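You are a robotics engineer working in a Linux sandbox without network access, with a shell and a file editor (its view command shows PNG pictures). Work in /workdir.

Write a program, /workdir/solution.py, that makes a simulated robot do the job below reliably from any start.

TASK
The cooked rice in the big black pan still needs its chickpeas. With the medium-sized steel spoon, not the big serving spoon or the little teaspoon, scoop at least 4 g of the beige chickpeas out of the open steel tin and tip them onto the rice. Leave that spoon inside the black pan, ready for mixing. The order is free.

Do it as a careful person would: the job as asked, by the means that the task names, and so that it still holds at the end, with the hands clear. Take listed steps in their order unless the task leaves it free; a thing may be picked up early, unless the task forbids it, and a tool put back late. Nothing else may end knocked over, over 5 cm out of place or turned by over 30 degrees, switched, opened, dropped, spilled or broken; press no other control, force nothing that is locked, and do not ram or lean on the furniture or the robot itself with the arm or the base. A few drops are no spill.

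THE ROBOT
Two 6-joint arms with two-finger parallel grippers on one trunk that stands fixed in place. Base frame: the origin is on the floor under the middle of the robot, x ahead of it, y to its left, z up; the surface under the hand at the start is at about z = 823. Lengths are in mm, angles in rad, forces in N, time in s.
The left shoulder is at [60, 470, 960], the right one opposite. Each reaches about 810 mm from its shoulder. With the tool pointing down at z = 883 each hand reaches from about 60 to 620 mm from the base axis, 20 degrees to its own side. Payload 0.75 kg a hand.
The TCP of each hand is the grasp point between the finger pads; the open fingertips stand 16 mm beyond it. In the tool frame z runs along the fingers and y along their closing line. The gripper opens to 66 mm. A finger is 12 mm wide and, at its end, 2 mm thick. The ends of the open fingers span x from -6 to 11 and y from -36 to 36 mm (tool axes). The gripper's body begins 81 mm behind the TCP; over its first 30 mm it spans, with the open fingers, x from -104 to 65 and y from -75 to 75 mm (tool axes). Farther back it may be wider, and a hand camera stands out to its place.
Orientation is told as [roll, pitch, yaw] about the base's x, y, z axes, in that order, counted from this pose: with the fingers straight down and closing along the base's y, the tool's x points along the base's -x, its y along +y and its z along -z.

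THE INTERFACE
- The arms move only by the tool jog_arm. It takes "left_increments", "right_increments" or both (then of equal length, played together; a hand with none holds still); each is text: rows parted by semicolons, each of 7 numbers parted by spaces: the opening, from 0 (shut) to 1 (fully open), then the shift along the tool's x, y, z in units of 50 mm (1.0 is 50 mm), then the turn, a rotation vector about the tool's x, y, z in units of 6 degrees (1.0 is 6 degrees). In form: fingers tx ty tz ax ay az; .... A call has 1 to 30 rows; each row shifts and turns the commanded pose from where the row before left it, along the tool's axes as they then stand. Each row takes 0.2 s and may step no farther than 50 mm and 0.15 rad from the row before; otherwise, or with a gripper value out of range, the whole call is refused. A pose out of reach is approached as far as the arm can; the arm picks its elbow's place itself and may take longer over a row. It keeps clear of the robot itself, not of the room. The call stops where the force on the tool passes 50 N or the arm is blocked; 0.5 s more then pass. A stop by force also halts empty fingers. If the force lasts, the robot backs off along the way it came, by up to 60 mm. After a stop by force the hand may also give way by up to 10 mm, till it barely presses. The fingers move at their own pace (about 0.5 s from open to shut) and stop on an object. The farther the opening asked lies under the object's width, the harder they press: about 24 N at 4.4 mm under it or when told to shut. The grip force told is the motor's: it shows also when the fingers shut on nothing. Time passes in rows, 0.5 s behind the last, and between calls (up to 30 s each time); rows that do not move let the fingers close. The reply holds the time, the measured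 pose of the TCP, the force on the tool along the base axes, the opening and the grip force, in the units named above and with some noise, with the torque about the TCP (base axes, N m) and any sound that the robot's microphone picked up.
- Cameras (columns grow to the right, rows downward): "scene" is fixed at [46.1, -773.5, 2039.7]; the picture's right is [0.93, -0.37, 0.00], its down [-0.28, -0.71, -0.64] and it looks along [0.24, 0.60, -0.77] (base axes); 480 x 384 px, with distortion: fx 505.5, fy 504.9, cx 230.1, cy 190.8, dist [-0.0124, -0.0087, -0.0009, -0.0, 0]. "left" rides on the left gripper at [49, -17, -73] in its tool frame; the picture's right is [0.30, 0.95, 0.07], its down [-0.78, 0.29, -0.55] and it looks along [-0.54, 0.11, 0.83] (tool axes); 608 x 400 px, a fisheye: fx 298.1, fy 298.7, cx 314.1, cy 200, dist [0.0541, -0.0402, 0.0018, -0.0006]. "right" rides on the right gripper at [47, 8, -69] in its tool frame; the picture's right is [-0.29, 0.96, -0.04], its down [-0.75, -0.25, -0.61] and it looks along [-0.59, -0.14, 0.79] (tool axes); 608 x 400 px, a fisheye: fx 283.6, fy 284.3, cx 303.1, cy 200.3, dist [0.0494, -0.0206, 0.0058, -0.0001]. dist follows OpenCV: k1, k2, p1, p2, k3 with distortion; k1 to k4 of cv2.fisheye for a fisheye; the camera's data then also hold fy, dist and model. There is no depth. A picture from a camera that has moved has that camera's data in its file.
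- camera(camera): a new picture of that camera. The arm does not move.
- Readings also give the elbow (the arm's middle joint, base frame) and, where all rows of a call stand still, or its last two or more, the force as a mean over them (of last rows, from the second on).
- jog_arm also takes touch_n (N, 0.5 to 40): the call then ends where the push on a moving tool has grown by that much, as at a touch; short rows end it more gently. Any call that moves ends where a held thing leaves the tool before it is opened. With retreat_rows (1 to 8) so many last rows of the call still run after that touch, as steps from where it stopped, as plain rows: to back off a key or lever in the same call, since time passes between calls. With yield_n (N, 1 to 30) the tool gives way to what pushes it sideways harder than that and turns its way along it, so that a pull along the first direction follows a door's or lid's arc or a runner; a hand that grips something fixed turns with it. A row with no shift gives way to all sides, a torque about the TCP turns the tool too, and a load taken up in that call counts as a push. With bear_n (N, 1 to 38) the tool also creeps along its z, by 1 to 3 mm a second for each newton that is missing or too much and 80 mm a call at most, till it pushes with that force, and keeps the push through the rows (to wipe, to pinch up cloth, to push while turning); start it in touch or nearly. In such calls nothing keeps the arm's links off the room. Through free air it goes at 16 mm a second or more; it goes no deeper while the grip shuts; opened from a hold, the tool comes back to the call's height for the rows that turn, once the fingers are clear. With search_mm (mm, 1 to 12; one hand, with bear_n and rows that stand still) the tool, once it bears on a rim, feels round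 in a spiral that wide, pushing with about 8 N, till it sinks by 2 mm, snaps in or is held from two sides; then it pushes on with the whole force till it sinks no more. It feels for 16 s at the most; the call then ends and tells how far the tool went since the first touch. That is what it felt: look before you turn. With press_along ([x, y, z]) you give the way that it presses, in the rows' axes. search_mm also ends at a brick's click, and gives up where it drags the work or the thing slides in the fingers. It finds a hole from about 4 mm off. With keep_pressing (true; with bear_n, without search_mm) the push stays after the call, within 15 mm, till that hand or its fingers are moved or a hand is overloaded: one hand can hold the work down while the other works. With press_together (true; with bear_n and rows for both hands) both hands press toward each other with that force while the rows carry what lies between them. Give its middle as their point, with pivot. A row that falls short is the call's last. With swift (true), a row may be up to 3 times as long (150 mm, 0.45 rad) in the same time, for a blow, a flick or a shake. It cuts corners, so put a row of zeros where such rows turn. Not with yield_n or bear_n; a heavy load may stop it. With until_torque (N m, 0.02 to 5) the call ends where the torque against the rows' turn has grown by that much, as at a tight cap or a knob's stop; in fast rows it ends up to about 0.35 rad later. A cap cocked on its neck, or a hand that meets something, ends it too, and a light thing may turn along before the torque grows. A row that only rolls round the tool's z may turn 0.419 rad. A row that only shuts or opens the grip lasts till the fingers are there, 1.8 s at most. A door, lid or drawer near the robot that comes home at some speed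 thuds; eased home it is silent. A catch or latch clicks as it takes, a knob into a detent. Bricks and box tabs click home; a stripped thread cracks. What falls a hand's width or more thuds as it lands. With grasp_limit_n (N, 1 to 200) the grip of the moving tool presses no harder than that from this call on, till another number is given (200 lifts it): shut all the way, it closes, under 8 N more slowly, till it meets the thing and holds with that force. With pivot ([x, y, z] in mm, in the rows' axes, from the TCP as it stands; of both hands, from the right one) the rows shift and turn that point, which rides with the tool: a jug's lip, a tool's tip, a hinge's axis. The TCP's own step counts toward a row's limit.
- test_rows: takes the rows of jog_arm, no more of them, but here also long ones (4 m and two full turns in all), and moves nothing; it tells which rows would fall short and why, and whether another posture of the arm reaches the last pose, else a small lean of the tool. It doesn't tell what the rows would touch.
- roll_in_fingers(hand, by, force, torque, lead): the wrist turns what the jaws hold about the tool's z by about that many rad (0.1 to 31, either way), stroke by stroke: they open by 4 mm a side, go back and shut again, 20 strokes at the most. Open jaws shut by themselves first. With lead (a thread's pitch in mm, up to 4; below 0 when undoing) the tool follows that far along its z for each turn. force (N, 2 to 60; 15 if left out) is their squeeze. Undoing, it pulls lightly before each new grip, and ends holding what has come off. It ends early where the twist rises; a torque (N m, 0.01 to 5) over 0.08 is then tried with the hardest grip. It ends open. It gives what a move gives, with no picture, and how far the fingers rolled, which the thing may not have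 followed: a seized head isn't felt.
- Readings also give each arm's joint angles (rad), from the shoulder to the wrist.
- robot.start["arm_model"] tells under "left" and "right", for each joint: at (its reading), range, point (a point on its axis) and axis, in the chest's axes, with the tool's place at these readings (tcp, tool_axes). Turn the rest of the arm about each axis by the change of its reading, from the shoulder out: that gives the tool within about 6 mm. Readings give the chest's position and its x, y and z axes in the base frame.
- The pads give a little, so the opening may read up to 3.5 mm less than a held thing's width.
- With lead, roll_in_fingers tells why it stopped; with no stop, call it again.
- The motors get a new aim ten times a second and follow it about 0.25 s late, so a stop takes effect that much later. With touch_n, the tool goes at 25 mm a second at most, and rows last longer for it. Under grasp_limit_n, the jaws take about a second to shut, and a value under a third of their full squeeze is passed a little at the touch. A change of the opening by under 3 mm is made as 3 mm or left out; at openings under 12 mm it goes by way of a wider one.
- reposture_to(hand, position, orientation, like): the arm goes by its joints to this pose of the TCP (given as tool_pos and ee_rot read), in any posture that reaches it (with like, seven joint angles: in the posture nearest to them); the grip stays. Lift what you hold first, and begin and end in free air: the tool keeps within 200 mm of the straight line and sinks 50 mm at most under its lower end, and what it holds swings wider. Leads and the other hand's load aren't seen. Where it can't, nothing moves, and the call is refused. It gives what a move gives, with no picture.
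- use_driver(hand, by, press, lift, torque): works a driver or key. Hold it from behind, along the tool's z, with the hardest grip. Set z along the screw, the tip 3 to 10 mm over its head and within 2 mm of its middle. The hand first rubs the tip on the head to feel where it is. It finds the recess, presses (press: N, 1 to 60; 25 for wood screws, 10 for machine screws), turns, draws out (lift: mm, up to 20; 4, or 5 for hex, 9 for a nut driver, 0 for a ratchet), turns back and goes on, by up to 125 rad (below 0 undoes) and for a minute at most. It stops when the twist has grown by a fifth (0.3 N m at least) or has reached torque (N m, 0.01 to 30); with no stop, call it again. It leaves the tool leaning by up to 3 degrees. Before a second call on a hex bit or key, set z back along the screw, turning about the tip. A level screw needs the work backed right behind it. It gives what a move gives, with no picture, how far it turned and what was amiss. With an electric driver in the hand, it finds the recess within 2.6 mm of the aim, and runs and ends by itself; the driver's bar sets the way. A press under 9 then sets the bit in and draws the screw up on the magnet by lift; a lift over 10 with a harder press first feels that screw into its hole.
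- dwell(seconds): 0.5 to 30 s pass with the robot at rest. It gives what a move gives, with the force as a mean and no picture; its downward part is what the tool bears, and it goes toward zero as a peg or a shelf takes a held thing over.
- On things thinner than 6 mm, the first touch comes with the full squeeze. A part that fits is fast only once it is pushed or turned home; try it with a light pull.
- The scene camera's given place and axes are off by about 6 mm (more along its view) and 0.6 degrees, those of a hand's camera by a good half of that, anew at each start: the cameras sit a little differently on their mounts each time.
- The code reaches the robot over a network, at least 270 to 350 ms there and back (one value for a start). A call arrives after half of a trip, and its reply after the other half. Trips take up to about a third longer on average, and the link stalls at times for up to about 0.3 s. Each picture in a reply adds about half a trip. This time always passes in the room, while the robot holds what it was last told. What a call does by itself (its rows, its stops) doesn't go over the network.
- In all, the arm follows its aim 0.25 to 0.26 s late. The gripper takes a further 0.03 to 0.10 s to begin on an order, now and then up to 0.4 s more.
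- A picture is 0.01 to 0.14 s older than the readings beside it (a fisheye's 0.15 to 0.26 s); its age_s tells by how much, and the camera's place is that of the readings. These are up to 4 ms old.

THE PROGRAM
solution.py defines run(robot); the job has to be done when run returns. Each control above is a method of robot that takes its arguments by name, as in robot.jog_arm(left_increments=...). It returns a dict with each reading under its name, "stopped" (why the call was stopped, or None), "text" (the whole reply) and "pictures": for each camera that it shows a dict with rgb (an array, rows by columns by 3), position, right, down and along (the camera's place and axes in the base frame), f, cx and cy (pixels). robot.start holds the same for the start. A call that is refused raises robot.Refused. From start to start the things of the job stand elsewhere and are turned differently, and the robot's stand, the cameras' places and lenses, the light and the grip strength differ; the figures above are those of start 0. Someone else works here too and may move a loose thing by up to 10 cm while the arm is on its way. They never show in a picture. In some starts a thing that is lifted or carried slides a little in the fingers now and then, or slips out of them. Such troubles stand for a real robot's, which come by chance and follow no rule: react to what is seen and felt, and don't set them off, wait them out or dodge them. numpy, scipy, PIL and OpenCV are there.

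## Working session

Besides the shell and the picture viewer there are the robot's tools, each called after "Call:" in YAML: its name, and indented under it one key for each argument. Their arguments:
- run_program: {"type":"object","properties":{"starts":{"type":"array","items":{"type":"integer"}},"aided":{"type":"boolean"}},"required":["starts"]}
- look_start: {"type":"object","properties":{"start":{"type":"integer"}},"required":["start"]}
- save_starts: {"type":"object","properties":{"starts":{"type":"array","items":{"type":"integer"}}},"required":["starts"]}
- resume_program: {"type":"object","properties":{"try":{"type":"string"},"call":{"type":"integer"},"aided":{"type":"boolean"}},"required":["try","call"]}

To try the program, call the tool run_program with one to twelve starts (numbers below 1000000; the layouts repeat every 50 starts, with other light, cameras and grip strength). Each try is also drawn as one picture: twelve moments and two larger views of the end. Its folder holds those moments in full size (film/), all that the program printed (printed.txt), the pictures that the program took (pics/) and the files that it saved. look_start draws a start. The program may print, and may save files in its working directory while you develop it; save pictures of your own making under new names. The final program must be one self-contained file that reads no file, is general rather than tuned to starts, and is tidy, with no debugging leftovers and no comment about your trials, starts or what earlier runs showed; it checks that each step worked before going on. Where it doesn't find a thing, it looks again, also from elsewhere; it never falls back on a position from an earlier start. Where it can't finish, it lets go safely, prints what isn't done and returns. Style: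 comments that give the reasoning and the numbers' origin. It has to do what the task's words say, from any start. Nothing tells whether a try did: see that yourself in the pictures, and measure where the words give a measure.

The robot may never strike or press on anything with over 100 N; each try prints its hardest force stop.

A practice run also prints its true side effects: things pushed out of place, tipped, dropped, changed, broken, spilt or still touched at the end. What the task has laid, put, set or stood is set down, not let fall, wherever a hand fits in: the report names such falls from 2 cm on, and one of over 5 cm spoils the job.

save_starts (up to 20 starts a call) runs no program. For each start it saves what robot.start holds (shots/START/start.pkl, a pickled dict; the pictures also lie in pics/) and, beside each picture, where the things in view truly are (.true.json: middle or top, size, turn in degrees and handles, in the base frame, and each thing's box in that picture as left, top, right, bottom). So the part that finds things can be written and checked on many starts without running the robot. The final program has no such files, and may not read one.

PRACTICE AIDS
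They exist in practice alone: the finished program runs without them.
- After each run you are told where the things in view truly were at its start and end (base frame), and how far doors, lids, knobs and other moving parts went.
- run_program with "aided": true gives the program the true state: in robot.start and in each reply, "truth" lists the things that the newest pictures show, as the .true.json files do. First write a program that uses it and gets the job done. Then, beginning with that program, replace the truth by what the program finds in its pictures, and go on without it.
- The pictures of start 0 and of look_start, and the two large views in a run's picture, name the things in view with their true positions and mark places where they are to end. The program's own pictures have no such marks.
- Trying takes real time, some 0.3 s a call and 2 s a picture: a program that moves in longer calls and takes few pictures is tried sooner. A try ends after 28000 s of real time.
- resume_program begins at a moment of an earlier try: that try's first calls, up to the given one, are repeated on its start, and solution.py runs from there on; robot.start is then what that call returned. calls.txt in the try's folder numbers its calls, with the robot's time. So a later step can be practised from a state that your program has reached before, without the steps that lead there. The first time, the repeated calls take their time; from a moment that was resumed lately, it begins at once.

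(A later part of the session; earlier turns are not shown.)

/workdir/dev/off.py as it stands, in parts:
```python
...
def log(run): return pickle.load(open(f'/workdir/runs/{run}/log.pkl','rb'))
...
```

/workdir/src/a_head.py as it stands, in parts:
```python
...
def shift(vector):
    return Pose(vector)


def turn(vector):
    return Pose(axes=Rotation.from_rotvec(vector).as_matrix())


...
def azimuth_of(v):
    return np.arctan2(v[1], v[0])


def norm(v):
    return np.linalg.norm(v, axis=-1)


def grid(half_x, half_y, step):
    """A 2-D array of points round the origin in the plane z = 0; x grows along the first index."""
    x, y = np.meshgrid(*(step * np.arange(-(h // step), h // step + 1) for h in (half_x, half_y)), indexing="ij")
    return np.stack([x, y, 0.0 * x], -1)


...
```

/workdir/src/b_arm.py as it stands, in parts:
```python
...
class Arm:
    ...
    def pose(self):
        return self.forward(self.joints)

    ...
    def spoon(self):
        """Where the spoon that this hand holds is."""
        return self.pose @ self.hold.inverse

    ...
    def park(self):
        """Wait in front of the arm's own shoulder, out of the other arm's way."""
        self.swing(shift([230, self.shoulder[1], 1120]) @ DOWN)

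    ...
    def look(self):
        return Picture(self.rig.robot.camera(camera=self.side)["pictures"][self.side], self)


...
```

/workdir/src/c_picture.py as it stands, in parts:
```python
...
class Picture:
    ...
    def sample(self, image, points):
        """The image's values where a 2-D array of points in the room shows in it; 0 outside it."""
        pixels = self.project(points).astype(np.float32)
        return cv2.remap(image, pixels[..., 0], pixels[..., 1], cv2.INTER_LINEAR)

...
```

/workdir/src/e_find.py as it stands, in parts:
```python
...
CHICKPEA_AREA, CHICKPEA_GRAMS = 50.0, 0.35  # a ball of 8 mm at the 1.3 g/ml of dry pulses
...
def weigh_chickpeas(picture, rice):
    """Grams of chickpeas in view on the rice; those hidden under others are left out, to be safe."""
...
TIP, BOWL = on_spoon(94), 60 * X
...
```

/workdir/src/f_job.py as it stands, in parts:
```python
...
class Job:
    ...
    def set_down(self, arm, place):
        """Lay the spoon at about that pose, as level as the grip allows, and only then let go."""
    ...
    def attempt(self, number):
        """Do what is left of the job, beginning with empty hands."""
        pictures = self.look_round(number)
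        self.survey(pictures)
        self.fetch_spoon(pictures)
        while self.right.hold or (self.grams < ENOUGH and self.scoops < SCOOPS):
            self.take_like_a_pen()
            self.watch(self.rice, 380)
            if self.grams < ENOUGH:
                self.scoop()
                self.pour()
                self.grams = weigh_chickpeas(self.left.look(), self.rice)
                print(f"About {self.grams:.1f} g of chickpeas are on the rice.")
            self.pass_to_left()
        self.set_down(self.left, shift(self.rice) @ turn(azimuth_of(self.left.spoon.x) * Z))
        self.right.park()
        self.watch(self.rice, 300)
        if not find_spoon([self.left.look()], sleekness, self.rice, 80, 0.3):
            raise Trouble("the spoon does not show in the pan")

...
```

```bash
cd /workdir && cat src/c_picture.py src/d_calib.py src/e_find.py
```

```text
# ----------------------------------------------------------------- pictures

class Picture:
    """A hand camera's picture with the fisheye model of that camera."""

    def __init__(self, data, arm):
        self.rgb = np.asarray(data["rgb"], np.float32)
        self.gray = self.rgb.mean(axis=2)
        self.light = np.log(self.gray + 8)  # contrasts in it do not depend on the exposure
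        self.focal = np.array([data["f"], data["fy"]])
        self.centre = np.array([data["cx"], data["cy"]])
        self.dist = np.array(data["dist"], float)
        self.arm, self.read_joints = arm, arm.read_joints
        u, _, vt = np.linalg.svd(np.array([data["right"], data["down"], data["along"]], float).T)
        self.on_tool = arm.nominal(self.read_joints).inverse @ Pose(data["position"], u @ vt)
        self.place()
        self.clear = self._clear_part(arm.opening)

    def place(self):
        """Work out where the camera truly was, with what is known of the arm's errors by now."""
        arm = self.arm
        self.tool = arm.forward(self.read_joints + arm.offset)
        self.pose = (self.tool @ shift(self.on_tool.at + arm.mount[:3]) @ turn(arm.mount[3:])
                     @ Pose(axes=self.on_tool.axes))
        return self.pose

    def _stretch(self, angle):
        # The lens polynomial holds as far as the picture's corners, 1.3 rad off the axis.
        return np.polyval([*self.dist[3::-1], 1], np.minimum(angle, 1.3) ** 2)

    def project(self, points):
        local = self.pose.inverse @ points
        off_axis = norm(local[..., :2]) + 1e-9
        angle = np.arctan2(off_axis, local[..., 2])
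        return local[..., :2] * (angle * self._stretch(angle) / off_axis)[..., None] * self.focal + self.centre

    def rays(self, pixels):
        """Unit directions, in the camera's axes, in which the pixels look."""
        flat = (pixels - self.centre) / self.focal
        angle = radius = norm(flat) + 1e-9
        for _ in range(8):
            angle = radius / self._stretch(angle)
        return np.column_stack([flat * (np.sin(angle) / radius)[:, None], np.cos(angle)])

    def sample(self, image, points):
        """The image's values where a 2-D array of points in the room shows in it; 0 outside it."""
        pixels = self.project(points).astype(np.float32)
        return cv2.remap(image, pixels[..., 0], pixels[..., 1], cv2.INTER_LINEAR)

    def _clear_part(self, opening):
        """1 where the picture shows the room, 0 on the fingers and outside the lens's round image."""
        rows, columns = np.indices(self.gray.shape)
        clear = (norm((np.dstack([columns, rows]) - self.centre) / self.focal) < 1.05).astype(np.uint8)
        for side in (1, -1):
            corners = (FINGER + Y * opening / 2) * [1, side, 1]
            edges = np.vstack([np.linspace(a, b, 8) for a, b in itertools.combinations(corners, 2)])
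            cv2.fillConvexPoly(clear, cv2.convexHull(self.project(self.tool @ edges).astype(np.int32)), 0)
        return cv2.erode(clear, np.ones((15, 15))).astype(np.float32)

    def colour(self):
        """How much redder than blue each pixel is (log ratio), the camera's colour cast taken out."""
        rgb = np.log(cv2.GaussianBlur(self.rgb, (0, 0), 0.8) + 8)
        warmth = rgb[..., 0] - rgb[..., 2]
        return warmth - np.median(warmth[self.clear > 0])


# -------------------------------------------------------------- calibration

# Hand poses for looking round: x, y, z, then azimuth, lean from straight down and roll in degrees.
# They keep the hands 150 mm or more over the counter. The slanted ones turn every wrist joint widely
# while the counter and the wall stay in view of both hands; the others cover what the arms can reach.
SLANTED_VIEWS = {
    "left": [(250, 280, 1090, -20, 60, -60), (440, 60, 1070, -70, 80, -60), (280, 50, 1100, -90, 70, -60),
             (240, 20, 1120, -50, 10, -120), (410, -10, 1140, -50, 50, -30), (350, -40, 1060, -20, 60, 150)],
    "right": [(350, -360, 1110, 0, 40, -30), (340, -300, 1065, 10, 60, -60), (320, -340, 1095, 50, 60, 120),
              (330, -150, 1060, -20, 30, 30), (300, -30, 1050, 20, 50, 30), (310, 0, 1130, 20, 50, 30),
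              (240, -70, 1090, 50, 10, -30), (270, -80, 1130, -20, 10, -30)]}
PLAN_VIEWS = {
    "left": [(300, 80, 1110), (420, 170, 1110), (400, 300, 1130), (260, 260, 1140)],
    "right": [(250, -130, 1130), (400, -160, 1120), (420, -340, 1130), (240, -270, 1130), (250, -400, 1130)]}
# Expected size of each of an arm's errors, in the order of Arm.set_errors. The wrist joints carry
# most of the stated 2 to 6 degrees; the camera's figures are stated, too.
EXPECTED_ERROR = np.r_[np.array([1, 0.4, 0.4, 3, 3, 3]) * DEG, [3] * 3, [0.3 * DEG] * 3, [2] * 3, [0.25 * DEG] * 2]


def view_pose(x, y, z, azimuth=0, lean=0, roll=0):
    return shift([x, y, z]) @ turn(azimuth * DEG * Z) @ turn(-lean * DEG * Y) @ DOWN @ turn(roll * DEG * Z)


def match_spots(pictures):
    """Spots seen in two pictures: the two pictures' numbers (n, 2) and the rays to them (n, 2, 3)."""
    sift = cv2.SIFT_create(1500, 3, 0.02, 10, 1.6, True)
    # The gamma brings out the speckles of the dark counter.
    found = [sift.detectAndCompute((255 * (p.gray / 255) ** 0.6).astype(np.uint8), None) for p in pictures]
    numbers, rays = [], []
    for i, j in itertools.combinations(range(len(pictures)), 2):
        pixels = np.array([(found[i][0][best.queryIdx].pt, found[j][0][best.trainIdx].pt)
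                           for best, second in cv2.BFMatcher().knnMatch(found[i][1], found[j][1], k=2)
                           if best.distance < 0.7 * second.distance]).reshape(-1, 2, 2)
        pixels = pixels[norm(pixels[:, 0] - pixels[:, 1]) > 5]  # what keeps its place is on the fingers
        numbers += [(i, j)] * len(pixels)
        rays += list(zip(pictures[i].rays(pixels[:, 0]), pictures[j].rays(pixels[:, 1])))
    return np.array(numbers), np.array(rays)


def calibrate(arms, pictures):
    """Set the arms' errors so that the two rays to each matched spot meet; tells whether they do."""
    numbers, rays = match_spots(pictures)
    pair = numbers @ [len(pictures), 1]

    def misses(unknowns, used):
        """By how many pixels each pair of rays misses lying in one plane."""
        for arm, errors in zip(arms, unknowns.reshape(2, -1) * EXPECTED_ERROR):
            arm.set_errors(errors)
        poses = [picture.place() for picture in pictures]
        places = np.array([pose.at for pose in poses])[numbers[used]]
        both = np.einsum("nkij,nkj->nki", np.array([pose.axes for pose in poses])[numbers[used]], rays[used])
        normals = np.cross(np.diff(places, axis=1), both)
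        return (normals[:, 0] * both[:, 1]).sum(axis=1) / norm(norm(normals)) * pictures[0].focal[0]

    def residuals(unknowns, used, scale):
        miss = misses(unknowns, used) / scale
        return np.r_[np.sign(miss) * np.sqrt(np.log1p(miss**2)), unknowns]  # Cauchy loss, then the priors

    unknowns = np.zeros(2 * len(EXPECTED_ERROR))
    # 6 degrees are 30 px; from there the gate narrows down to the noise of the spots.
    for gate, scale in ((30, 4), (8, 1.5), (2, 0.4)):
        used = np.abs(misses(unknowns, slice(None))) < gate
        used &= np.bincount(pair, used)[pair] >= 8  # fewer spots in a pair of pictures fit by chance
        fit = optimize.least_squares(residuals, unknowns, args=(used, scale), max_nfev=10)
        unknowns = fit.x
    # A sound fit leaves a quarter of a pixel, and has plenty of spots that tie one arm to the other.
    sides = np.array([picture.arm.side for picture in pictures])[numbers[used]]
    return np.median(np.abs(misses(unknowns, used))) < 0.5 and np.sum(sides[:, 0] != sides[:, 1]) >= 80


# ----------------------------------------------------------- finding things

# Measured sizes of the things; a few percent more or less lie within all the margins used.
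TIN_RADIUS, TIN_HEIGHT = 42.0, 100.0
TUMBLER_RADIUS, TUMBLER_HEIGHT = 37.0, 92.0
PAN_RADIUS, PAN_HEIGHT = 154.0, 89.0
CHICKPEA_AREA, CHICKPEA_GRAMS = 50.0, 0.35  # a ball of 8 mm at the 1.3 g/ml of dry pulses


def mosaic(pictures, marker, points):
    """Mean of what marker(picture) shows at the points, and how many pictures see each point."""
    total = sum(p.sample(marker(p) * p.clear, points) for p in pictures)
    seen = sum(p.sample(p.clear, points) for p in pictures)
    return total / np.maximum(seen, 1e-3), seen


def tan_parts(picture):
    """The tin's lining and the chickpeas are about twice as red as blue; the counter is grey."""
    return np.clip((picture.colour() - 0.2) / 0.25, 0, 1)


def bright_parts(picture):
    """What is much brighter than the counter, which fills at least a third of a view from above."""
    return np.clip((picture.light - np.percentile(picture.light[picture.clear > 0], 35) - 0.3) / 0.4, 0, 1)


def bright_lines(picture):
    """Bright lines under 7 px wide, such as the worn rim of the black pan."""
    return np.clip((cv2.morphologyEx(picture.light, cv2.MORPH_TOPHAT, np.ones((7, 7))) - 0.15) / 0.3, 0, 1)


def find_level(pictures, points, rises):
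    """The rise of the points (mm) at which the pictures agree best on a surface's fine pattern."""
    patterns = [np.clip(cv2.GaussianBlur(p.light, (0, 0), 1) - cv2.GaussianBlur(p.light, (0, 0), 4), -0.05, 0.05)
                * p.clear for p in pictures]

    def agreement(rise):
        views = np.array([p.sample(pattern, points + rise * Z) for p, pattern in zip(pictures, patterns)])
        return (views.sum(axis=0) ** 2).sum() - (views**2).sum()

    return max(rises, key=agreement)


def find_rounds(pictures, marker, radii, middle, reach, step, least):
    """Centres of level round things within reach (x, y) of middle, the clearest first.

    Such a thing is marked between the first two radii and not between the last two; least is the
    share by which the two bands must differ.
    """
    points = grid(*np.add(reach, radii[2]), step) + middle
    plan, seen = mosaic(pictures, marker, points)
    seen = np.minimum(seen, 1)
    out = norm(grid(radii[2], radii[2], step))

    def mean_over(inner, outer, if_unseen):
        band = ((out >= inner) & (out < outer)).astype(np.float32)
        share = cv2.filter2D(seen, -1, band / band.sum())
        return np.where(share > 0.5, cv2.filter2D(plan * seen, -1, band / band.sum()) / (share + 1e-6), if_unseen)

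    contrast = (mean_over(*radii[:2], 0) - mean_over(*radii[1:], 1)) * (abs(points - middle)[..., :2] <= reach).all(-1)
    peaks = (contrast == ndimage.maximum_filter(contrast, int(1.5 * radii[1] / step))) & (contrast > least)
    return list(points[peaks][np.argsort(-contrast[peaks])])


def find_tin(pictures, top, reach):
    for found in find_rounds(pictures, tan_parts, (30, TIN_RADIUS, 54), top, reach, 1.5, 0.45):
        return found
    raise Trouble("the tin is not in view")


def find_pan(pictures, top, reach):
    for found in find_rounds(pictures, bright_lines, PAN_RADIUS + np.array([-3, 3, 18]), top, reach, 2, 0.2):
        return found
    raise Trouble("the pan is not in view")


def find_tumblers(pictures, top, reach):
    return find_rounds(pictures, bright_parts, (26, TUMBLER_RADIUS, 48), top, reach, 2, 0.42)


def weigh_chickpeas(picture, rice):
    """Grams of chickpeas in view on the rice; those hidden under others are left out, to be safe."""
    points = grid(135, 135, 1) + rice
    out, seen = norm(points - rice), picture.sample(picture.clear, points) > 0.5
    colour = picture.sample(np.log(cv2.GaussianBlur(picture.rgb, (0, 0), 0.8) + 8), points)
    red, green, blue = np.moveaxis(colour - np.median(colour[seen & (out < 100)], axis=0), -1, 0)
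    # Against the white rice, a chickpea's red leads its blue by 0.5 and its green by 0.17 (log ratios).
    beige = (red - blue > 0.3) & (red - green > 0.1) & (red > -1.1) & seen & (out < 135)
    sight = rice - picture.pose.at  # seen at a slant, a ball covers more of the plane
    return beige.sum() * abs(sight[2]) / norm(sight) / CHICKPEA_AREA * CHICKPEA_GRAMS


# The spoon's frame: the origin is under its middle as it lies on the counter, x runs to the bowl's
# tip and z up. Along x, measured in close pictures: half its width, and the height of its edges.
SPOON_X = [-94, -80, -60, -40, -20, 0, 20, 29, 35, 41, 49, 60, 72, 82, 90, 94]
SPOON_HALF = [5, 6.2, 6.2, 5.4, 4.5, 3.5, 3.1, 3.8, 7, 13, 17.5, 19.3, 17.5, 13.5, 7, 1]
SPOON_Z = [1, 1.5, 2.5, 5, 8.5, 12.5, 16, 17, 16, 15, 14.5, 14, 13, 12.5, 12, 12]


def on_spoon(x, across=0.0):
    """Points of the spoon; across is 0 on its middle line and 1 or -1 on its edges."""
    return np.stack(np.broadcast_arrays(x, across * np.interp(x, SPOON_X, SPOON_HALF),
                                        np.interp(x, SPOON_X, SPOON_Z)), -1)


def spoon_outline():
    """Points round the spoon and the outward direction at each; its two ends count threefold."""
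    x = np.r_[np.arange(-88, 90, 6), 91]
    points = np.vstack([on_spoon(x, -1), on_spoon(x[::-1], 1)])
    outward = np.cross(np.gradient(points, axis=0), Z)
    ends = on_spoon(np.repeat([-94, 94], 3), np.tile([-0.5, 0, 0.5], 2))
    return np.vstack([points, ends]), np.vstack([outward / norm(outward)[:, None], np.sign(ends * X)])


OUTLINE, OUTWARD = spoon_outline()
TIP, BOWL = on_spoon(94), 60 * X


def brightness(picture):
    """On the dark counter, steel stands out by its brightness."""
    return picture.light


def sleekness(picture):
    """On the white rice, steel stands out by being smooth: grains are 10 to 100 times as rich in corners."""
    corners = np.log10(np.abs(cv2.cornerMinEigenVal(picture.light, 5)) + 1e-6)
    sleek = np.clip((-2.3 - corners) / 0.6, 0, 1) * bright_parts(picture)
    return cv2.GaussianBlur(cv2.dilate(sleek, np.ones((3, 3))), (0, 0), 1)


def fit_spoon(pictures, marker, guess, doubt):
    """The spoon's pose near a guess, how well its outline shows (-1 to 1) and the share in view.

    doubt tells how far off the guess may be: mm along the spoon's axes, then degrees about them at
    the bottom of its bowl. Random poses are tried, and drawn ever closer round those where the marker
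    is highest inside the outline and lowest outside it.
    """
    seen = np.array([p.sample(p.clear, guess @ OUTLINE[None])[0] for p in pictures])
    share = seen.max(axis=0).mean()
    weights = seen / np.maximum(seen.sum(axis=0), 1) / max(share * len(OUTLINE), 1)
    views = [(picture, marker(picture), weight) for picture, weight in zip(pictures, weights) if weight.any()]
    room = np.abs(OUTLINE[:, 1:2]) + 9 * np.abs(OUTWARD[:, :1])  # inward, not past the middle line
    pivot = guess @ shift(BOWL)
    random = np.random.default_rng(0)
    steps = random.normal(size=(1500, 6)) * doubt
    for gap in (5, 4, 3, 3, 2, 2, 2, 2):
        axes = pivot.axes @ Rotation.from_rotvec(steps[:, 3:] * DEG).as_matrix()
        points = np.vstack([OUTLINE - np.minimum(gap, room) * OUTWARD, OUTLINE + gap * OUTWARD]) - BOWL
        points = (pivot @ steps[:, :3])[:, None] + points @ axes.transpose(0, 2, 1)
        contrast = np.zeros(len(steps))
        for picture, image, weight in views:
            inside, outside = np.split(picture.sample(image, points), 2, axis=1)
            contrast += np.tanh((inside - outside) / 0.4) @ weight
        best = steps[np.argsort(-contrast)[:25]]
        middle = best.mean(axis=0)
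        steps = middle + random.normal(size=(300, 25)) @ (best - middle) * 0.3
    return pivot @ shift(middle[:3]) @ turn(middle[3:] * DEG) @ shift(-BOWL), contrast.max(), share


def spoon_guesses(picture, marker, middle, reach):
    """The likeliest few poses of a spoon that lies level round middle, by its shape in a plan view."""
    step = 2.5
    points = grid(reach + 100, reach + 100, step) + middle + 9 * Z
    plan, seen = mosaic([picture], marker, points)
    plan = np.where(seen > 0.99, plan, plan.max())
    # Keep what is brighter than its surroundings and no wider than 50 mm: no glare, no big spoon's bowl.
    plan = np.minimum(cv2.morphologyEx(plan, cv2.MORPH_TOPHAT, np.ones((21, 21))), 0.8) * (seen > 0.99)
    yaws = np.arange(0, 360, 5) * DEG
    scores = []
    for yaw in yaws:
        x, y, _ = np.moveaxis(turn(-yaw * Z) @ grid(110, 110, step), -1, 0)
        beyond = np.maximum(np.abs(y) - np.interp(x, SPOON_X, SPOON_HALF), np.abs(x) - 94)
        weight = np.where(x > 35, 0.4, 1)  # or else the bowl would outweigh the handle
        body, rim = (beyond < 0.5) * weight, (beyond > 3) & (beyond < 12)
        scores.append(cv2.filter2D(plan, -1, (body / body.sum() - rim / rim.sum()).astype(np.float32)))
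    scores = np.array(scores) * (norm(points - middle) < reach)
    peaks = np.argwhere((scores == ndimage.maximum_filter(scores, (7, 13, 13), mode="wrap")) & (scores > 0.12))
    peaks = sorted(peaks, key=lambda peak: -scores[tuple(peak)])[:5]
    return [shift(points[i, j] - 9 * Z) @ turn(yaws[k] * Z) for k, i, j in peaks]


def find_spoon(pictures, marker, middle, reach, least):
    """The pose of the medium spoon within reach of middle, or None if nothing fits by the least asked.

    Its tail may lie higher or lower than its bowl: on the pan's wall, or over the counter's edge.
    """
    fits = [fit_spoon(pictures, marker, guess, (6, 4, 0, 0, 2, 3)) for picture in pictures
            for guess in spoon_guesses(picture, marker, middle, reach)]
    pose, contrast, share = max(fits, key=lambda fit: fit[1] * fit[2], default=(None, 0, 0))
    note('spot', pose and (pose.at, Rotation.from_matrix(pose.axes).as_euler('ZYX', True)), round(contrast, 2), share, sorted(round(float(f[1] * f[2]), 2) for f in fits if norm(f[0].at - pose.at) > 15 or f[0].x @ pose.x < 0.9)[-2:])
    return pose if contrast * share > least else None
```

```bash
cd /workdir && cat dev/dry.py dev/mk.sh dev/wrap.py dev/off.py dev/t.sh dev/s.sh dev/inhand.py dev/st.py
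```

```text
# kinematic dry run of the job's planners with true places in place of perception
exec(open('/workdir/dev/off.py').read().replace("exec(compile(_src,","exec(compile(_src.replace('/ 1000','* 0'),"))
import traceback,time
class Dry:
    Refused=RuntimeError
    def __init__(s,i): s.start=Fake(i).start; s.r=dict(s.start); s.t=0; s.worst={}; s.carried=0
    def reposture_to(s,**kw): return s.r
    def jog_arm(s,**kw):
        side='left' if 'left_increments' in kw else 'right'; arm=getattr(s.rig,side); other=arm.other
        f=sys._getframe(1); names=[]
        while f: names.append(f.f_code.co_name); f=f.f_back
        P=arm.pose; tree=KDTree(other.body(other.joints,PALM_POINTS))
        tag=[n for n in names if n in ('pick_up','take_over','offer','free_hands','attempt','scoop','pour','watch','set_down','work','<module>')][0]
        for row in kw[side+'_increments'].split(';'):
            v=np.array(row.split(),float); P=P@shift(v[1:4]*50)@turn(v[4:]*np.pi/30); s.t+=0.2
            if arm.hold is not None: s.carried+=50*norm(v[1:4])
            full=P@(HAND_POINTS if arm.hold is None else np.vstack([HAND_POINTS,arm.hold.inverse@OUTLINE]))
            for k,c in (('obs',s.rig.clearance(full if 'swing' in names else P@PALM_POINTS)),('hand',tree.query(full if 'swing' in names or tag!='take_over' else P@PALM_POINTS)[0].min())):
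                if c<s.worst.get(k,(999,))[0]: s.worst[k]=(round(c),tag,'swing' in names)
        q=arm.aim.copy(); s.r=dict(s.r,stopped=None,text=''); s.t+=0.9
        s.r[side+'_opening']=max(v[0]*66,2 if arm.hold is PEN_HOLD else 4); s.r[side+'_joint angles']=np.insert(q*[-1,1,1,-1,1,-1] if side=='left' else q,2,0)
        return s.r
Arm.look=lambda s: None
NOTES=[]
def note(*a): NOTES.append(' '.join(map(str,a)).replace('np.float64',''))
def setup(i,seed=None):
    global fit_spoon,find_tin,find_pan,weigh_chickpeas,find_spoon
    T=things(i); d=Dry(i); job=Job(d); d.rig=job.rig; z0=T['chickpea tin']['foot_top_z'][0]
    S=shift([*T['spoon']['centre'][:2],z0])@turn(T['spoon']['yaw']*DEG*Z)
    def survey(p=None):
        job.left.park(); job.right.swing(view_pose(250,-400,1130)); d.worst={}
        job.counter=z0; job.note_tin(A(*T['chickpea tin']['centre'][:2],z0+100)); job.note_pan(A(*T['black cooking pan']['centre'][:2],z0+89),-47*Z)
        job.rig.obstacles.update({k:(A(*t['centre'][:2],z0+92),0,37) for k,t in T.items() if k.startswith('tumbler')},counter=((z0+15)*Z,0,2000))
    job.survey=survey; job.look_round=lambda n:[]; find_spoon=lambda *p:S; grams=iter([3,9,9,9] if os.environ.get('TWICE') else [9]*3)
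    fit_spoon=lambda p,m,g,*d:(g,1,1); find_tin=lambda *a:job.tin; find_pan=lambda *a:job.pan; weigh_chickpeas=lambda *a:next(grams)
    return job,d
find_rounds=lambda *a:[]
if __name__=='__main__':
    _p=print
    def print(*a): NOTES.append('>> '+' '.join(map(str,a)))
    for i in eval(sys.argv[1]):
        NOTES.clear(); job,d=setup(i); t=time.time()
        try: job.attempt(0); _p(i,'ok',round(d.t),round(d.carried),d.worst,round(time.time()-t))
        except Exception as e: _p(i,'FAIL',repr(e),[(f.name,f.lineno) for f in traceback.extract_tb(e.__traceback__)][2:])
        if len(sys.argv)>2: _p('    '+'\n    '.join(n for n in dict.fromkeys(NOTES) if not n.startswith(('close','tin ','pan seen','review'))))
#!/bin/bash
# mk.sh files... : builds solution.py from src, the given files and the logging wrapper
cd /workdir; cat src/*.py "$@" dev/wrap.py > solution.py; python -c "import ast;ast.parse(open('solution.py').read())"

# ======== development wrapper (not part of the final program) ========
import pickle, sys, traceback, time as _time
np.set_printoptions(precision=1, suppress=True, linewidth=200)
LOG = []
_out = open('trace.txt', 'w'); _print = print
def note(*a, **k): _print(*a, **k, file=_out, flush=True)
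def print(*a, **k): note('>>', *a, **k); _print(*a, **k)
def _tag():
    f = sys._getframe(2); names = []
    while f:
        n = f.f_code.co_name
        if n in ('run', '_run'): break
        if n not in ('_send', '_play', 'follow', 'through', 'call', '<lambda>', '<listcomp>'): names.append(f'{n}')
        f = f.f_back
    return '/'.join(names[::-1][-3:])
JOB = []
_init = Job.__init__
def _init2(s, robot): JOB.append(s); _init(s, robot)
Job.__init__ = _init2
def _plain(v):
    if isinstance(v, Pose): return ('Pose', v.at.tolist(), v.axes.tolist())
    if isinstance(v, np.ndarray): return ('array', v.tolist()) if v.size < 200 else ('big', v.shape, __import__('base64').b64encode(__import__('zlib').compress(np.round(v * 100).astype(np.int16).tobytes())))
    if isinstance(v, (list, tuple)): return [_plain(x) for x in v]
    if isinstance(v, dict): return {k: _plain(x) for k, x in v.items()}
    if isinstance(v, np.generic): return v.item()
    return v if isinstance(v, (int, float, str, bool)) else None
def _rich(v):
    if isinstance(v, tuple): return Pose(v[1], np.array(v[2])) if v[0] == 'Pose' else np.array(v[1]) if v[0] == 'array' else np.frombuffer(__import__('zlib').decompress(__import__('base64').b64decode(v[2])), np.int16).reshape(v[1]) / 100
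    return [_rich(x) for x in v] if isinstance(v, list) else {k: _rich(x) for k, x in v.items()} if isinstance(v, dict) else v
def _parts(j): return dict(job=j, rig=j.rig, left=j.left, right=j.right)
def _state():
    if JOB: return {n: {k: _plain(v) for k, v in vars(o).items() if k not in ('rig', 'arms', 'left', 'right', 'robot', 'reading', 'aim')} for n, o in _parts(JOB[0]).items()}
def restore(robot, state):
    j = Job(robot)
    for n, o in _parts(j).items(): vars(o).update({k: _rich(v) for k, v in state[n].items()})
    return j
class Spy:
    def __init__(s, robot):
        s._r = robot; s.Refused = robot.Refused; s.n = 0
        s.start = robot.start
        if 't' not in s.start:
            s.start = dict(robot.dwell(seconds=0.5)); s.n += 1
        s.last = s.start; s.truth = {}; s._take(s.start)
        LOG.append(dict(n=0, tag='start', kind='start', r=dict(s.start)))
    def d(s):
        j = JOB[0]
        if not hasattr(j, 'dev_shift') and hasattr(j, 'tin') and 'chickpea tin' in s.truth:
            j.dev_shift = j.tin - 50 * Z - s.truth['chickpea tin']['centre']; note('frame shift', j.dev_shift)
        return getattr(j, 'dev_shift', 0)
    def _take(s, r):
        T = r.get('truth') or []
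        if isinstance(T, dict): T = T['things']
        for t in T: s.truth[t['name']] = dict(t, n=s.n)
        if 't' in r: s.last = r
    def __getattr__(s, name):
        def call(**kw):
            tag = _tag(); r = getattr(s._r, name)(**kw); s.n += 1; s._take(r)
            e = dict(n=s.n, tag=tag, kind=name, kw={k: v for k, v in kw.items() if 'incr' not in k}, r=dict(r))
            arm = sys._getframe(1).f_locals.get('self')
            if isinstance(arm, Arm): e.update(side=arm.side, cal={a.side: (a.offset.copy(), a.mount.copy(), a.stand.at, a.stand.axes) for a in (arm.rig.left, arm.rig.right)})
            if name == 'jog_arm':
                side = arm.side; e.update(aim=arm.aim.copy(), way=arm.way.astype(int), width=arm.width, state=_state())
                old = arm.rig.reading; arm.rig.reading = r; P = arm.pose; arm.rig.reading = old
                path = sys._getframe(2).f_locals.get('path'); o = f"  #{s.n} t{r['t']:.0f} {side[0].upper()} {tag} p{P.at}"
                if path is not None: o += f" err{P.at - arm.forward(path[-1]).at}"; e['goal'] = path[-1]
                o += f" op{r['left_opening']}/{r['right_opening']} F{np.round(r[side + '_wrist_force']).astype(int)}"
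                t = s.truth.get('spoon')
                if t and t['n'] == s.n and t.get('handles'):
                    h = np.array(t['handles'][0]) + s.d(); c = np.array(t['centre']) + s.d()
                    if norm(c - P.at) < 130: o += f" | c{P.inverse @ c} h{P.inverse @ h} y{t['yaw']:.0f} t{t['tilt']}"
                if r['stopped']: o += ' STOP ' + r['stopped']
                snd = [l for l in r['text'].split('\n') if 'sound' in l.lower() or 'heard' in l.lower()]
                note(o, *snd)
            elif name == 'camera':
                e['reading'] = {k: v for k, v in s.last.items() if k not in ('pictures', 'text', 'truth', 'arm_model')}
                note(f"  #{s.n} cam {kw['camera']} {tag}")
            LOG.append(e); return r
        return call
_run = run
def run(robot):
    spy = Spy(robot)
    try: _run(spy)
    except Exception as e: note('CRASH', traceback.format_exc()); _print('CRASH', repr(e)[:150])
    finally: pickle.dump(LOG, open('log.pkl', 'wb')); note('CPU', _time.process_time())
# offline helpers
import sys,glob,pickle,json,os
_src=''.join(open(f).read() for f in sorted(glob.glob('/workdir/src/*.py')))
exec(compile(_src,'src','exec'))
np.set_printoptions(precision=1,suppress=True,linewidth=200)
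A=lambda *v: np.array(v,float)
class Fake:
    def __init__(s,i): s.start=pickle.load(open(f'/workdir/shots/{i}/start.pkl','rb'))
def things(i):
    T={}
    for c in ['scene','left','right']:
        for t in json.load(open(f'/workdir/shots/{i}/pics/000_{c}.true.json'))['things']: T[t['name'] if t['name']!='steel tumbler' else 'tumbler%d'%t['centre'][0]]=t
    return T
def log(run): return pickle.load(open(f'/workdir/runs/{run}/log.pkl','rb'))
def tr(r,name):
    T=r.get('truth') or []
    if isinstance(T,dict): T=T['things']
    for t in T:
        if t['name']==name: return t
def pictures(run,cal='last'):
    """rig and the Picture objects of a run, with the run's last calibration"""
    L=log(run); rig=Rig(type('F',(),dict(start=L[0]['r']))); out=[]
    for e in L:
        for k,v in e.get('cal',{}).items(): a=getattr(rig,k); a.offset,a.mount,a.stand=v[0],v[1],Pose(*v[2:])
    T={}
    for e in L:
        t=e['r'].get('truth') or []
        for x in (t['things'] if isinstance(t,dict) else t): T[x['name']]=x
        if e['kind']=='camera' and e['kw']['camera']!='scene':
            s=e['kw']['camera']; rig.reading=e['reading']; P=Picture(e['r']['pictures'][s],getattr(rig,s)); P.n=e['n']; P.tag=e['tag']; P.truth=dict(T); P.e=e; out.append(P)
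    if run.startswith('015'):
        f=f'/workdir/runs/{run}/cal.pkl'
        if not os.path.exists(f): print('cal',calibrate((rig.left,rig.right),out[:20])); pickle.dump([(a.offset,a.mount,a.stand.at,a.stand.axes) for a in (rig.left,rig.right)],open(f,'wb'))
        for a,v in zip((rig.left,rig.right),pickle.load(open(f,'rb'))): a.offset,a.mount,a.stand=v[0],v[1],Pose(*v[2:])
        for P in out: P.place()
    return rig,out
def draw(P,*poses,text=''):
    im=cv2.resize(P.rgb[...,::-1].astype(np.uint8),None,fx=1,fy=1)
    for pose,c in zip(poses,[(0,255,0),(0,0,255),(255,255,0)]):
        for p in P.project(pose@OUTLINE): cv2.circle(im,tuple((p*16).astype(int).clip(-99999,99999).tolist()),12,c,-1,cv2.LINE_AA,4)
    cv2.putText(im,text,(4,392),0,0.5,(0,255,255),1); return im
def sheet(ims,cols=3,scale=1,out='/tmp/m.png'):
    ims=list(ims)
    while len(ims)%cols: ims.append(ims[0]*0)
    cv2.imwrite(out,cv2.resize(np.vstack([np.hstack(ims[i:i+cols]) for i in range(0,len(ims),cols)]),None,fx=scale,fy=scale,interpolation=cv2.INTER_AREA))
#!/bin/bash
# t.sh run [from [to]] : the trace after the survey, shortened
grep -v "look_round/" /workdir/runs/$1/trace.txt | awk -v a=${2:-0} -v b=${3:-9999} '/^  #/{n=substr($1,2)+0} n>=a&&n<=b' | grep -v "^  File\|^    \|Traceback" | sed 's/attempt\///; s/  */ /g; s/\[ /[/g; s/ \]/]/g; s/; the commanded pose.*//' | cut -c1-230
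#!/bin/bash
# s.sh run : only the spoon's place in the hand
/workdir/dev/t.sh "$@" | grep "| c\|STOP\|>>" | sed 's/ p\[[^]]*\]//; s/ F\[[^]]*\]//; s/shut_on_spoon/shut/' | { [ -z "$ERR" ] && sed 's/ err\[[^]]*\]//' || cat; }
# inhand.py run... : the spoon in the right hand's pen grip, frame shift removed
exec(open('/workdir/dev/off.py').read())
for run in sys.argv[1:]:
    L=log(run); rig=Rig(type('F',(),dict(start=L[0]['r'])))
    for e in L:
        for k,v in e.get('cal',{}).items(): a=getattr(rig,k); a.offset,a.mount,a.stand=v[0],v[1],Pose(*v[2:])
    T0=things(int(run.split('start')[1])%50); s0=[e for e in L if 'state' in e and 'tin' in e['state']['job']][0]['state']
    d=A(*s0['job']['tin'][1])-50*Z-T0['chickpea tin']['centre']; print(run,'shift',d)
    for e in L:
        t=tr(e['r'],'spoon')
        if e['kind']!='jog_arm' or not t or not t.get('handles') or e['r']['right_opening']>3 or e['side']!='right' and 'let_go/grip' not in e['tag']: continue
        rig.reading=e['r']; P=rig.right.pose; c=P.inverse@(d+t['centre']); h=P.inverse@(d+t['handles'][0])
        print(f"#{e['n']} {e['tag'][-12:]:12} op{e['r']['right_opening']} h{h} yaw{np.degrees(np.arctan2((c-h)[0],(c-h)[2])):.0f} g{np.round(-10*P.axes[2]).astype(int)}")
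# st.py run call : the job's state after that call, as a literal
exec(open('/workdir/dev/off.py').read())
import re
run,n=sys.argv[1],int(sys.argv[2]); L=log(run); e=[e for e in L if e['n']<=n and e['kind']=='jog_arm'][-1]
if 'state' in e: S=e['state']
else:
    line=[l for l in open(f'/workdir/runs/{run}/trace.txt') if l.startswith('counter')][0]; v=[float(x) for x in re.findall(r'-?\d+\.?\d*',line)]
    S=dict(job=dict(counter=v[0],tin=('array',v[1:4]),rice=('array',v[4:7]),pan=('array',v[4:6]+[v[0]+89])),rig=dict(obstacles=[[('array',v[1:4]),42]]))
    for s,c in e['cal'].items(): S[s]=dict(offset=('array',c[0].tolist()),mount=('array',c[1].tolist()),stand=('Pose',c[2].tolist(),c[3].tolist()))
print('STATE =',repr(S))
```

```bash
cd /workdir && python - <<'E'
import re
p='src/f_job.py'; s=open(p).read()
s=s.replace("""        self.set_down(self.left, shift(self.rice) @ turn(azimuth_of(self.left.spoon.x) * Z))
        self.right.park()
""","""        self.right.park()
        self.set_down(self.left, shift(self.rice) @ turn(azimuth_of(self.left.spoon.x) * Z))
""")
s=s.replace("weigh_chickpeas(self.left.look(), self.rice)","weigh_chickpeas(self.left.look(), self.rice, self.right.spoon)")
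open(p,'w').write(s)
p='src/e_find.py'; s=open(p).read()
old=s[s.index('def weigh_chickpeas'):s.index("# The spoon's frame")]
new='''def weigh_chickpeas(picture, rice, spoon):
    """Grams of chickpeas in view on the rice; those under others or still in the spoon are left out."""
    points = grid(135, 135, 1) + rice
    sight = points - picture.pose.at
    sight /= norm(sight)[..., None]
    beside_bowl = norm(np.cross(sight, spoon @ BOWL - picture.pose.at)) > 50
    out, seen = norm(points - rice), (picture.sample(picture.clear, points) > 0.5) & beside_bowl
    colour = picture.sample(np.log(cv2.GaussianBlur(picture.rgb, (0, 0), 0.8) + 8), points)
    red, green, blue = np.moveaxis(colour - np.median(colour[seen & (out < 100)], axis=0), -1, 0)
    # Against the white rice, a chickpea's red leads its blue by 0.5 and its green by 0.17 (log ratios).
    beige = (red - blue > 0.3) & (red - green > 0.1) & (red > -1.1) & seen & (out < 135)
    # Seen at a slant, a ball covers more of the plane.
    return np.sum(beige * -sight[..., 2]) / CHICKPEA_AREA * CHICKPEA_GRAMS


'''
s=s.replace(old,new); open(p,'w').write(s)
E
export OMP_NUM_THREADS=1; (TWICE=1 python dev/dry.py "range(20)" > /tmp/d1.txt &  TWICE=1 python dev/dry.py "range(20,40)" > /tmp/d2.txt; wait); cat /tmp/d1.txt /tmp/d2.txt; dev/mk.sh
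```

```text
0 ok 209 2748 {'obs': (10, 'scoop', False), 'hand': (32, 'take_over', False)} 3
1 ok 204 3141 {'obs': (10, 'scoop', False), 'hand': (32, 'take_over', False)} 2
2 ok 198 3023 {'obs': (10, 'scoop', False), 'hand': (32, 'take_over', False)} 2
3 ok 230 3351 {'obs': (10, 'scoop', False), 'hand': (28, 'take_over', True)} 3
4 ok 208 2778 {'obs': (10, 'scoop', False), 'hand': (32, 'take_over', False)} 2
5 ok 207 2881 {'obs': (10, 'scoop', False), 'hand': (32, 'take_over', False)} 3
6 ok 207 3384 {'obs': (10, 'scoop', False), 'hand': (15, 'take_over', False)} 2
7 ok 197 3089 {'obs': (10, 'scoop', False), 'hand': (32, 'take_over', False)} 2
8 ok 204 3199 {'obs': (10, 'scoop', False), 'hand': (32, 'take_over', False)} 2
9 ok 199 3155 {'obs': (10, 'scoop', False), 'hand': (32, 'take_over', False)} 2
10 ok 200 3046 {'obs': (10, 'scoop', False), 'hand': (32, 'take_over', False)} 2
11 ok 196 2993 {'obs': (10, 'scoop', False), 'hand': (32, 'take_over', False)} 2
12 ok 208 3131 {'obs': (10, 'scoop', False), 'hand': (32, 'take_over', False)} 2
13 ok 200 3257 {'obs': (10, 'scoop', False), 'hand': (32, 'take_over', False)} 2
14 ok 208 3138 {'obs': (10, 'scoop', False), 'hand': (32, 'take_over', False)} 2
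15 ok 209 3034 {'obs': (10, 'scoop', False), 'hand': (32, 'take_over', False)} 2
16 ok 207 3125 {'obs': (10, 'scoop', False), 'hand': (32, 'take_over', False)} 2
17 ok 201 2634 {'obs': (10, 'scoop', False), 'hand': (32, 'take_over', False)} 2
18 ok 206 2826 {'obs': (10, 'scoop', False), 'hand': (32, 'take_over', False)} 3
19 ok 204 3265 {'obs': (10, 'scoop', False), 'hand': (32, 'take_over', False)} 2
20 ok 201 3160 {'obs': (10, 'scoop', False), 'hand': (31, 'watch', True)} 2
21 ok 198 3205 {'obs': (10, 'scoop', False), 'hand': (32, 'take_over', False)} 2
22 ok 195 2831 {'obs': (10, 'scoop', False), 'hand': (32, 'take_over', False)} 2
23 ok 206 2798 {'obs': (10, 'scoop', False), 'hand': (32, 'take_over', False)} 3
24 ok 196 2948 {'obs': (10, 'scoop', False), 'hand': (32, 'take_over', False)} 2
25 ok 195 3014 {'obs': (10, 'scoop', False), 'hand': (32, 'take_over', False)} 2
26 ok 192 3191 {'obs': (10, 'scoop', False), 'hand': (32, 'take_over', False)} 2
27 ok 194 2761 {'obs': (10, 'scoop', False), 'hand': (32, 'take_over', False)} 2
28 ok 208 3127 {'obs': (10, 'scoop', False), 'hand': (32, 'take_over', False)} 2
29 ok 199 3216 {'obs': (10, 'scoop', False), 'hand': (32, 'take_over', False)} 2
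30 ok 202 3187 {'obs': (10, 'scoop', False), 'hand': (32, 'take_over', False)} 2
31 ok 204 3054 {'obs': (10, 'scoop', False), 'hand': (32, 'take_over', False)} 2
32 ok 197 2971 {'obs': (10, 'scoop', False), 'hand': (32, 'take_over', False)} 2
33 ok 199 2728 {'obs': (10, 'scoop', False), 'hand': (32, 'take_over', False)} 2
34 ok 191 2719 {'obs': (10, 'scoop', False), 'hand': (32, 'take_over', False)} 2
35 ok 201 3136 {'obs': (10, 'scoop', False), 'hand': (16, 'take_over', False)} 2
36 ok 206 2920 {'obs': (10, 'scoop', False), 'hand': (32, 'take_over', False)} 2
37 ok 206 3237 {'obs': (10, 'scoop', False), 'hand': (32, 'take_over', False)} 2
38 ok 195 2833 {'obs': (10, 'scoop', False), 'hand': (32, 'take_over', False)} 2
39 ok 212 3392 {'obs': (10, 'scoop', False), 'hand': (32, 'take_over', False)} 3
```

Call:
run_program:
  starts: [2,3,4,5,6,8,9,11]
  aided: true

```text
start 2: the program ran to its end; ended at 4 s after 2 calls; force stops 0; side effects: none; picture: runs/029_start2/film.png
truly, at the start (base frame, mm): spoon middle [401.0, -351.0, 836.0], turned -166.0 degrees; chickpea tin middle [458.0, -198.0, 878.0], turned -109.0 degrees; black cooking pan middle [440.0, 55.0, 884.0], turned -71.0 degrees; steel tumbler middle [595.0, -224.0, 874.0], turned -59.0 degrees; steel tumbler middle [624.0, -334.0, 874.0], turned -45.0 degrees; teaspoon middle [586.0, -462.0, 832.0], turned -93.0 degrees
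truly, at the end (base frame, mm): spoon middle [401.0, -351.0, 836.0], turned -166.0 degrees; chickpea tin middle [458.0, -198.0, 878.0], turned -109.0 degrees; black cooking pan middle [440.0, 55.0, 884.0], turned -71.0 degrees; steel rice spoon middle [480.0, -570.0, 839.0], turned -94.0 degrees
CRASH TypeError("unsupported operand type(s) for -: 'NoneType' and 'float'")

start 3: the program ran to its end; ended at 4 s after 2 calls; force stops 0; side effects: none; picture: runs/029_start3/film.png
truly, at the start (base frame, mm): spoon middle [361.0, -390.0, 836.0], turned 9.0 degrees; chickpea tin middle [452.0, -188.0, 877.0], turned 98.0 degrees; black cooking pan middle [460.0, 44.0, 883.0], turned -165.0 degrees; sponge middle [384.0, 589.0, 843.0]; chickpea tin lid middle [590.0, 347.0, 835.0], turned -114.0 degrees; steel tumbler middle [540.0, -276.0, 873.0], turned -42.0 degrees; steel tumbler middle [571.0, -182.0, 873.0], turned -123.0 degrees; dish brush middle [382.0, 784.0, 846.0], turned -88.0 degrees; dish cloth middle [609.0, 648.0, 828.0], its own corners [[498.0, 772.0, 828.0], [484.0, 545.0, 829.0], [712.0, 529.0, 828.0], [726.0, 756.0, 828.0]], 100% lying open
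truly, at the end (base frame, mm): spoon middle [361.0, -390.0, 836.0], turned 9.0 degrees; chickpea tin middle [452.0, -188.0, 877.0], turned 98.0 degrees; black cooking pan middle [460.0, 44.0, 883.0], turned -165.0 degrees; sponge middle [384.0, 589.0, 843.0]; chickpea tin lid middle [590.0, 347.0, 835.0], turned -114.0 degrees; dish brush middle [382.0, 784.0, 846.0], turned -88.0 degrees; dish cloth middle [609.0, 648.0, 828.0], its own corners [[498.0, 772.0, 828.0], [484.0, 545.0, 829.0], [712.0, 529.0, 828.0], [726.0, 756.0, 828.0]], 100% lying open; steel rice spoon middle [532.0, -543.0, 838.0], turned -92.0 degrees; steel tumbler middle [540.0, -276.0, 873.0], turned -42.0 degrees
CRASH TypeError("unsupported operand type(s) for -: 'NoneType' and 'float'")

start 4: the program ran to its end; ended at 3 s after 2 calls; force stops 0; side effects: none; picture: runs/029_start4/film.png
truly, at the start (base frame, mm): spoon middle [328.0, -164.0, 821.0], turned 165.0 degrees; chickpea tin middle [348.0, 62.0, 862.0], turned 93.0 degrees; black cooking pan middle [421.0, 354.0, 869.0], turned -1.0 degrees; tea pan middle [333.0, -653.0, 862.0], turned -93.0 degrees; steel rice spoon middle [491.0, -369.0, 824.0], turned -80.0 degrees; large burner knob middle [616.0, -494.0, 858.0], turned to 0.0 degrees (shut 0.0, open 180.0)
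truly, at the end (base frame, mm): spoon middle [328.0, -164.0, 821.0], turned 165.0 degrees; chickpea tin middle [348.0, 62.0, 862.0], turned 93.0 degrees; black cooking pan middle [421.0, 354.0, 869.0], turned -1.0 degrees; tea pan middle [333.0, -653.0, 862.0], turned -93.0 degrees; steel rice spoon middle [491.0, -369.0, 824.0], turned -80.0 degrees
truly, parts that move: large burner knob turns from 0 (shut) to 180 (open) degrees: 0 at the start, 0 to 0 on the way, 0 at the end
CRASH TypeError("unsupported operand type(s) for -: 'NoneType' and 'float'")

start 5: the program ran to its end; ended at 5 s after 2 calls; force stops 0; side effects: none; picture: runs/029_start5/film.png
truly, at the start (base frame, mm): spoon middle [515.0, -178.0, 819.0], turned -148.0 degrees; chickpea tin middle [506.0, -10.0, 861.0], turned 44.0 degrees; black cooking pan middle [585.0, 238.0, 867.0], turned -169.0 degrees
truly, at the end (base frame, mm): spoon middle [515.0, -178.0, 819.0], turned -148.0 degrees; chickpea tin middle [506.0, -10.0, 861.0], turned 44.0 degrees; black cooking pan middle [585.0, 238.0, 867.0], turned -169.0 degrees; tea pan middle [492.0, -713.0, 860.0], turned -93.0 degrees
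CRASH TypeError("unsupported operand type(s) for -: 'NoneType' and 'float'")

start 6: the program ran to its end; ended at 5 s after 2 calls; force stops 0; side effects: none; picture: runs/029_start6/film.png
truly, at the start (base frame, mm): spoon middle [398.0, -222.0, 833.0], turned 117.0 degrees; chickpea tin middle [290.0, -129.0, 874.0], turned 63.0 degrees; black cooking pan middle [448.0, 252.0, 881.0], turned -178.0 degrees; steel tumbler middle [514.0, -203.0, 870.0], turned -135.0 degrees; steel tumbler middle [556.0, -65.0, 870.0], turned -143.0 degrees
truly, at the end (base frame, mm): spoon middle [398.0, -222.0, 833.0], turned 117.0 degrees; chickpea tin middle [290.0, -129.0, 874.0], turned 63.0 degrees; black cooking pan middle [448.0, 252.0, 881.0], turned -178.0 degrees; tea pan middle [307.0, -742.0, 874.0], turned -87.0 degrees; steel rice spoon middle [483.0, -483.0, 836.0], turned -100.0 degrees
CRASH TypeError("unsupported operand type(s) for -: 'NoneType' and 'float'")

start 8: the program ran to its end; ended at 4 s after 2 calls; force stops 0; side effects: none; picture: runs/029_start8/film.png
truly, at the start (base frame, mm): spoon middle [323.0, -325.0, 831.0], turned 113.0 degrees; chickpea tin middle [321.0, -157.0, 872.0], turned 132.0 degrees; black cooking pan middle [443.0, 102.0, 878.0], turned 180.0 degrees; steel tumbler middle [472.0, -212.0, 868.0], turned -146.0 degrees; steel tumbler middle [542.0, -286.0, 868.0], turned -137.0 degrees
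truly, at the end (base frame, mm): spoon middle [323.0, -325.0, 831.0], turned 113.0 degrees; chickpea tin middle [321.0, -157.0, 872.0], turned 132.0 degrees; black cooking pan middle [443.0, 102.0, 878.0], turned 180.0 degrees; steel rice spoon middle [460.0, -519.0, 834.0], turned -79.0 degrees; steel tumbler middle [472.0, -212.0, 868.0], turned -146.0 degrees; teaspoon middle [553.0, -450.0, 827.0], turned -94.0 degrees; steel tumbler middle [542.0, -286.0, 868.0], turned -137.0 degrees; tea pan middle [294.0, -871.0, 871.0], turned -94.0 degrees
CRASH TypeError("unsupported operand type(s) for -: 'NoneType' and 'float'")

start 9: the program ran to its end; ended at 4 s after 2 calls; force stops 0; side effects: none; picture: runs/029_start9/film.png
truly, at the start (base frame, mm): spoon middle [383.0, -312.0, 823.0], turned -141.0 degrees; chickpea tin middle [414.0, -166.0, 864.0], turned -5.0 degrees; black cooking pan middle [489.0, 148.0, 871.0], turned 96.0 degrees; steel tumbler middle [561.0, -273.0, 860.0], turned -58.0 degrees; steel tumbler middle [638.0, -184.0, 860.0], turned -128.0 degrees
truly, at the end (base frame, mm): spoon middle [383.0, -312.0, 823.0], turned -141.0 degrees; chickpea tin middle [414.0, -166.0, 864.0], turned -5.0 degrees; black cooking pan middle [489.0, 148.0, 871.0], turned 96.0 degrees; steel rice spoon middle [542.0, -573.0, 826.0], turned -79.0 degrees
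CRASH TypeError("unsupported operand type(s) for -: 'NoneType' and 'float'")

start 11: the program ran to its end; ended at 4 s after 2 calls; force stops 0; side effects: none; picture: runs/029_start11/film.png
truly, at the start (base frame, mm): spoon middle [431.0, -250.0, 821.0], turned -31.0 degrees; chickpea tin middle [505.0, -128.0, 863.0], turned -96.0 degrees; black cooking pan middle [423.0, 134.0, 869.0], turned 111.0 degrees; steel tumbler middle [623.0, -88.0, 859.0], turned -136.0 degrees
truly, at the end (base frame, mm): spoon middle [431.0, -250.0, 821.0], turned -31.0 degrees; chickpea tin middle [505.0, -128.0, 863.0], turned -96.0 degrees; black cooking pan middle [423.0, 134.0, 869.0], turned 111.0 degrees
CRASH TypeError("unsupported operand type(s) for -: 'NoneType' and 'float'")
```

```bash
cd /workdir && tail -8 runs/029_start2/trace.txt; sed -i "s/hasattr(j, 'tin') and/j.tin is not None and/" dev/wrap.py; sed -i "s/'tin' in e\['state'\]\['job'\]/e['state']['job'].get('tin')/" dev/inhand.py; dev/mk.sh
```

```text
    h = np.array(t['handles'][0]) + s.d(); c = np.array(t['centre']) + s.d()
                                    ~~~^^
  File "solution.py", line 1079, in d
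    j.dev_shift = j.tin - 50 * Z - s.truth['chickpea tin']['centre']; note('frame shift', j.dev_shift)
                  ~~~~~~^~~~~~~~
TypeError: unsupported operand type(s) for -: 'NoneType' and 'float'

CPU 0.354349365
```

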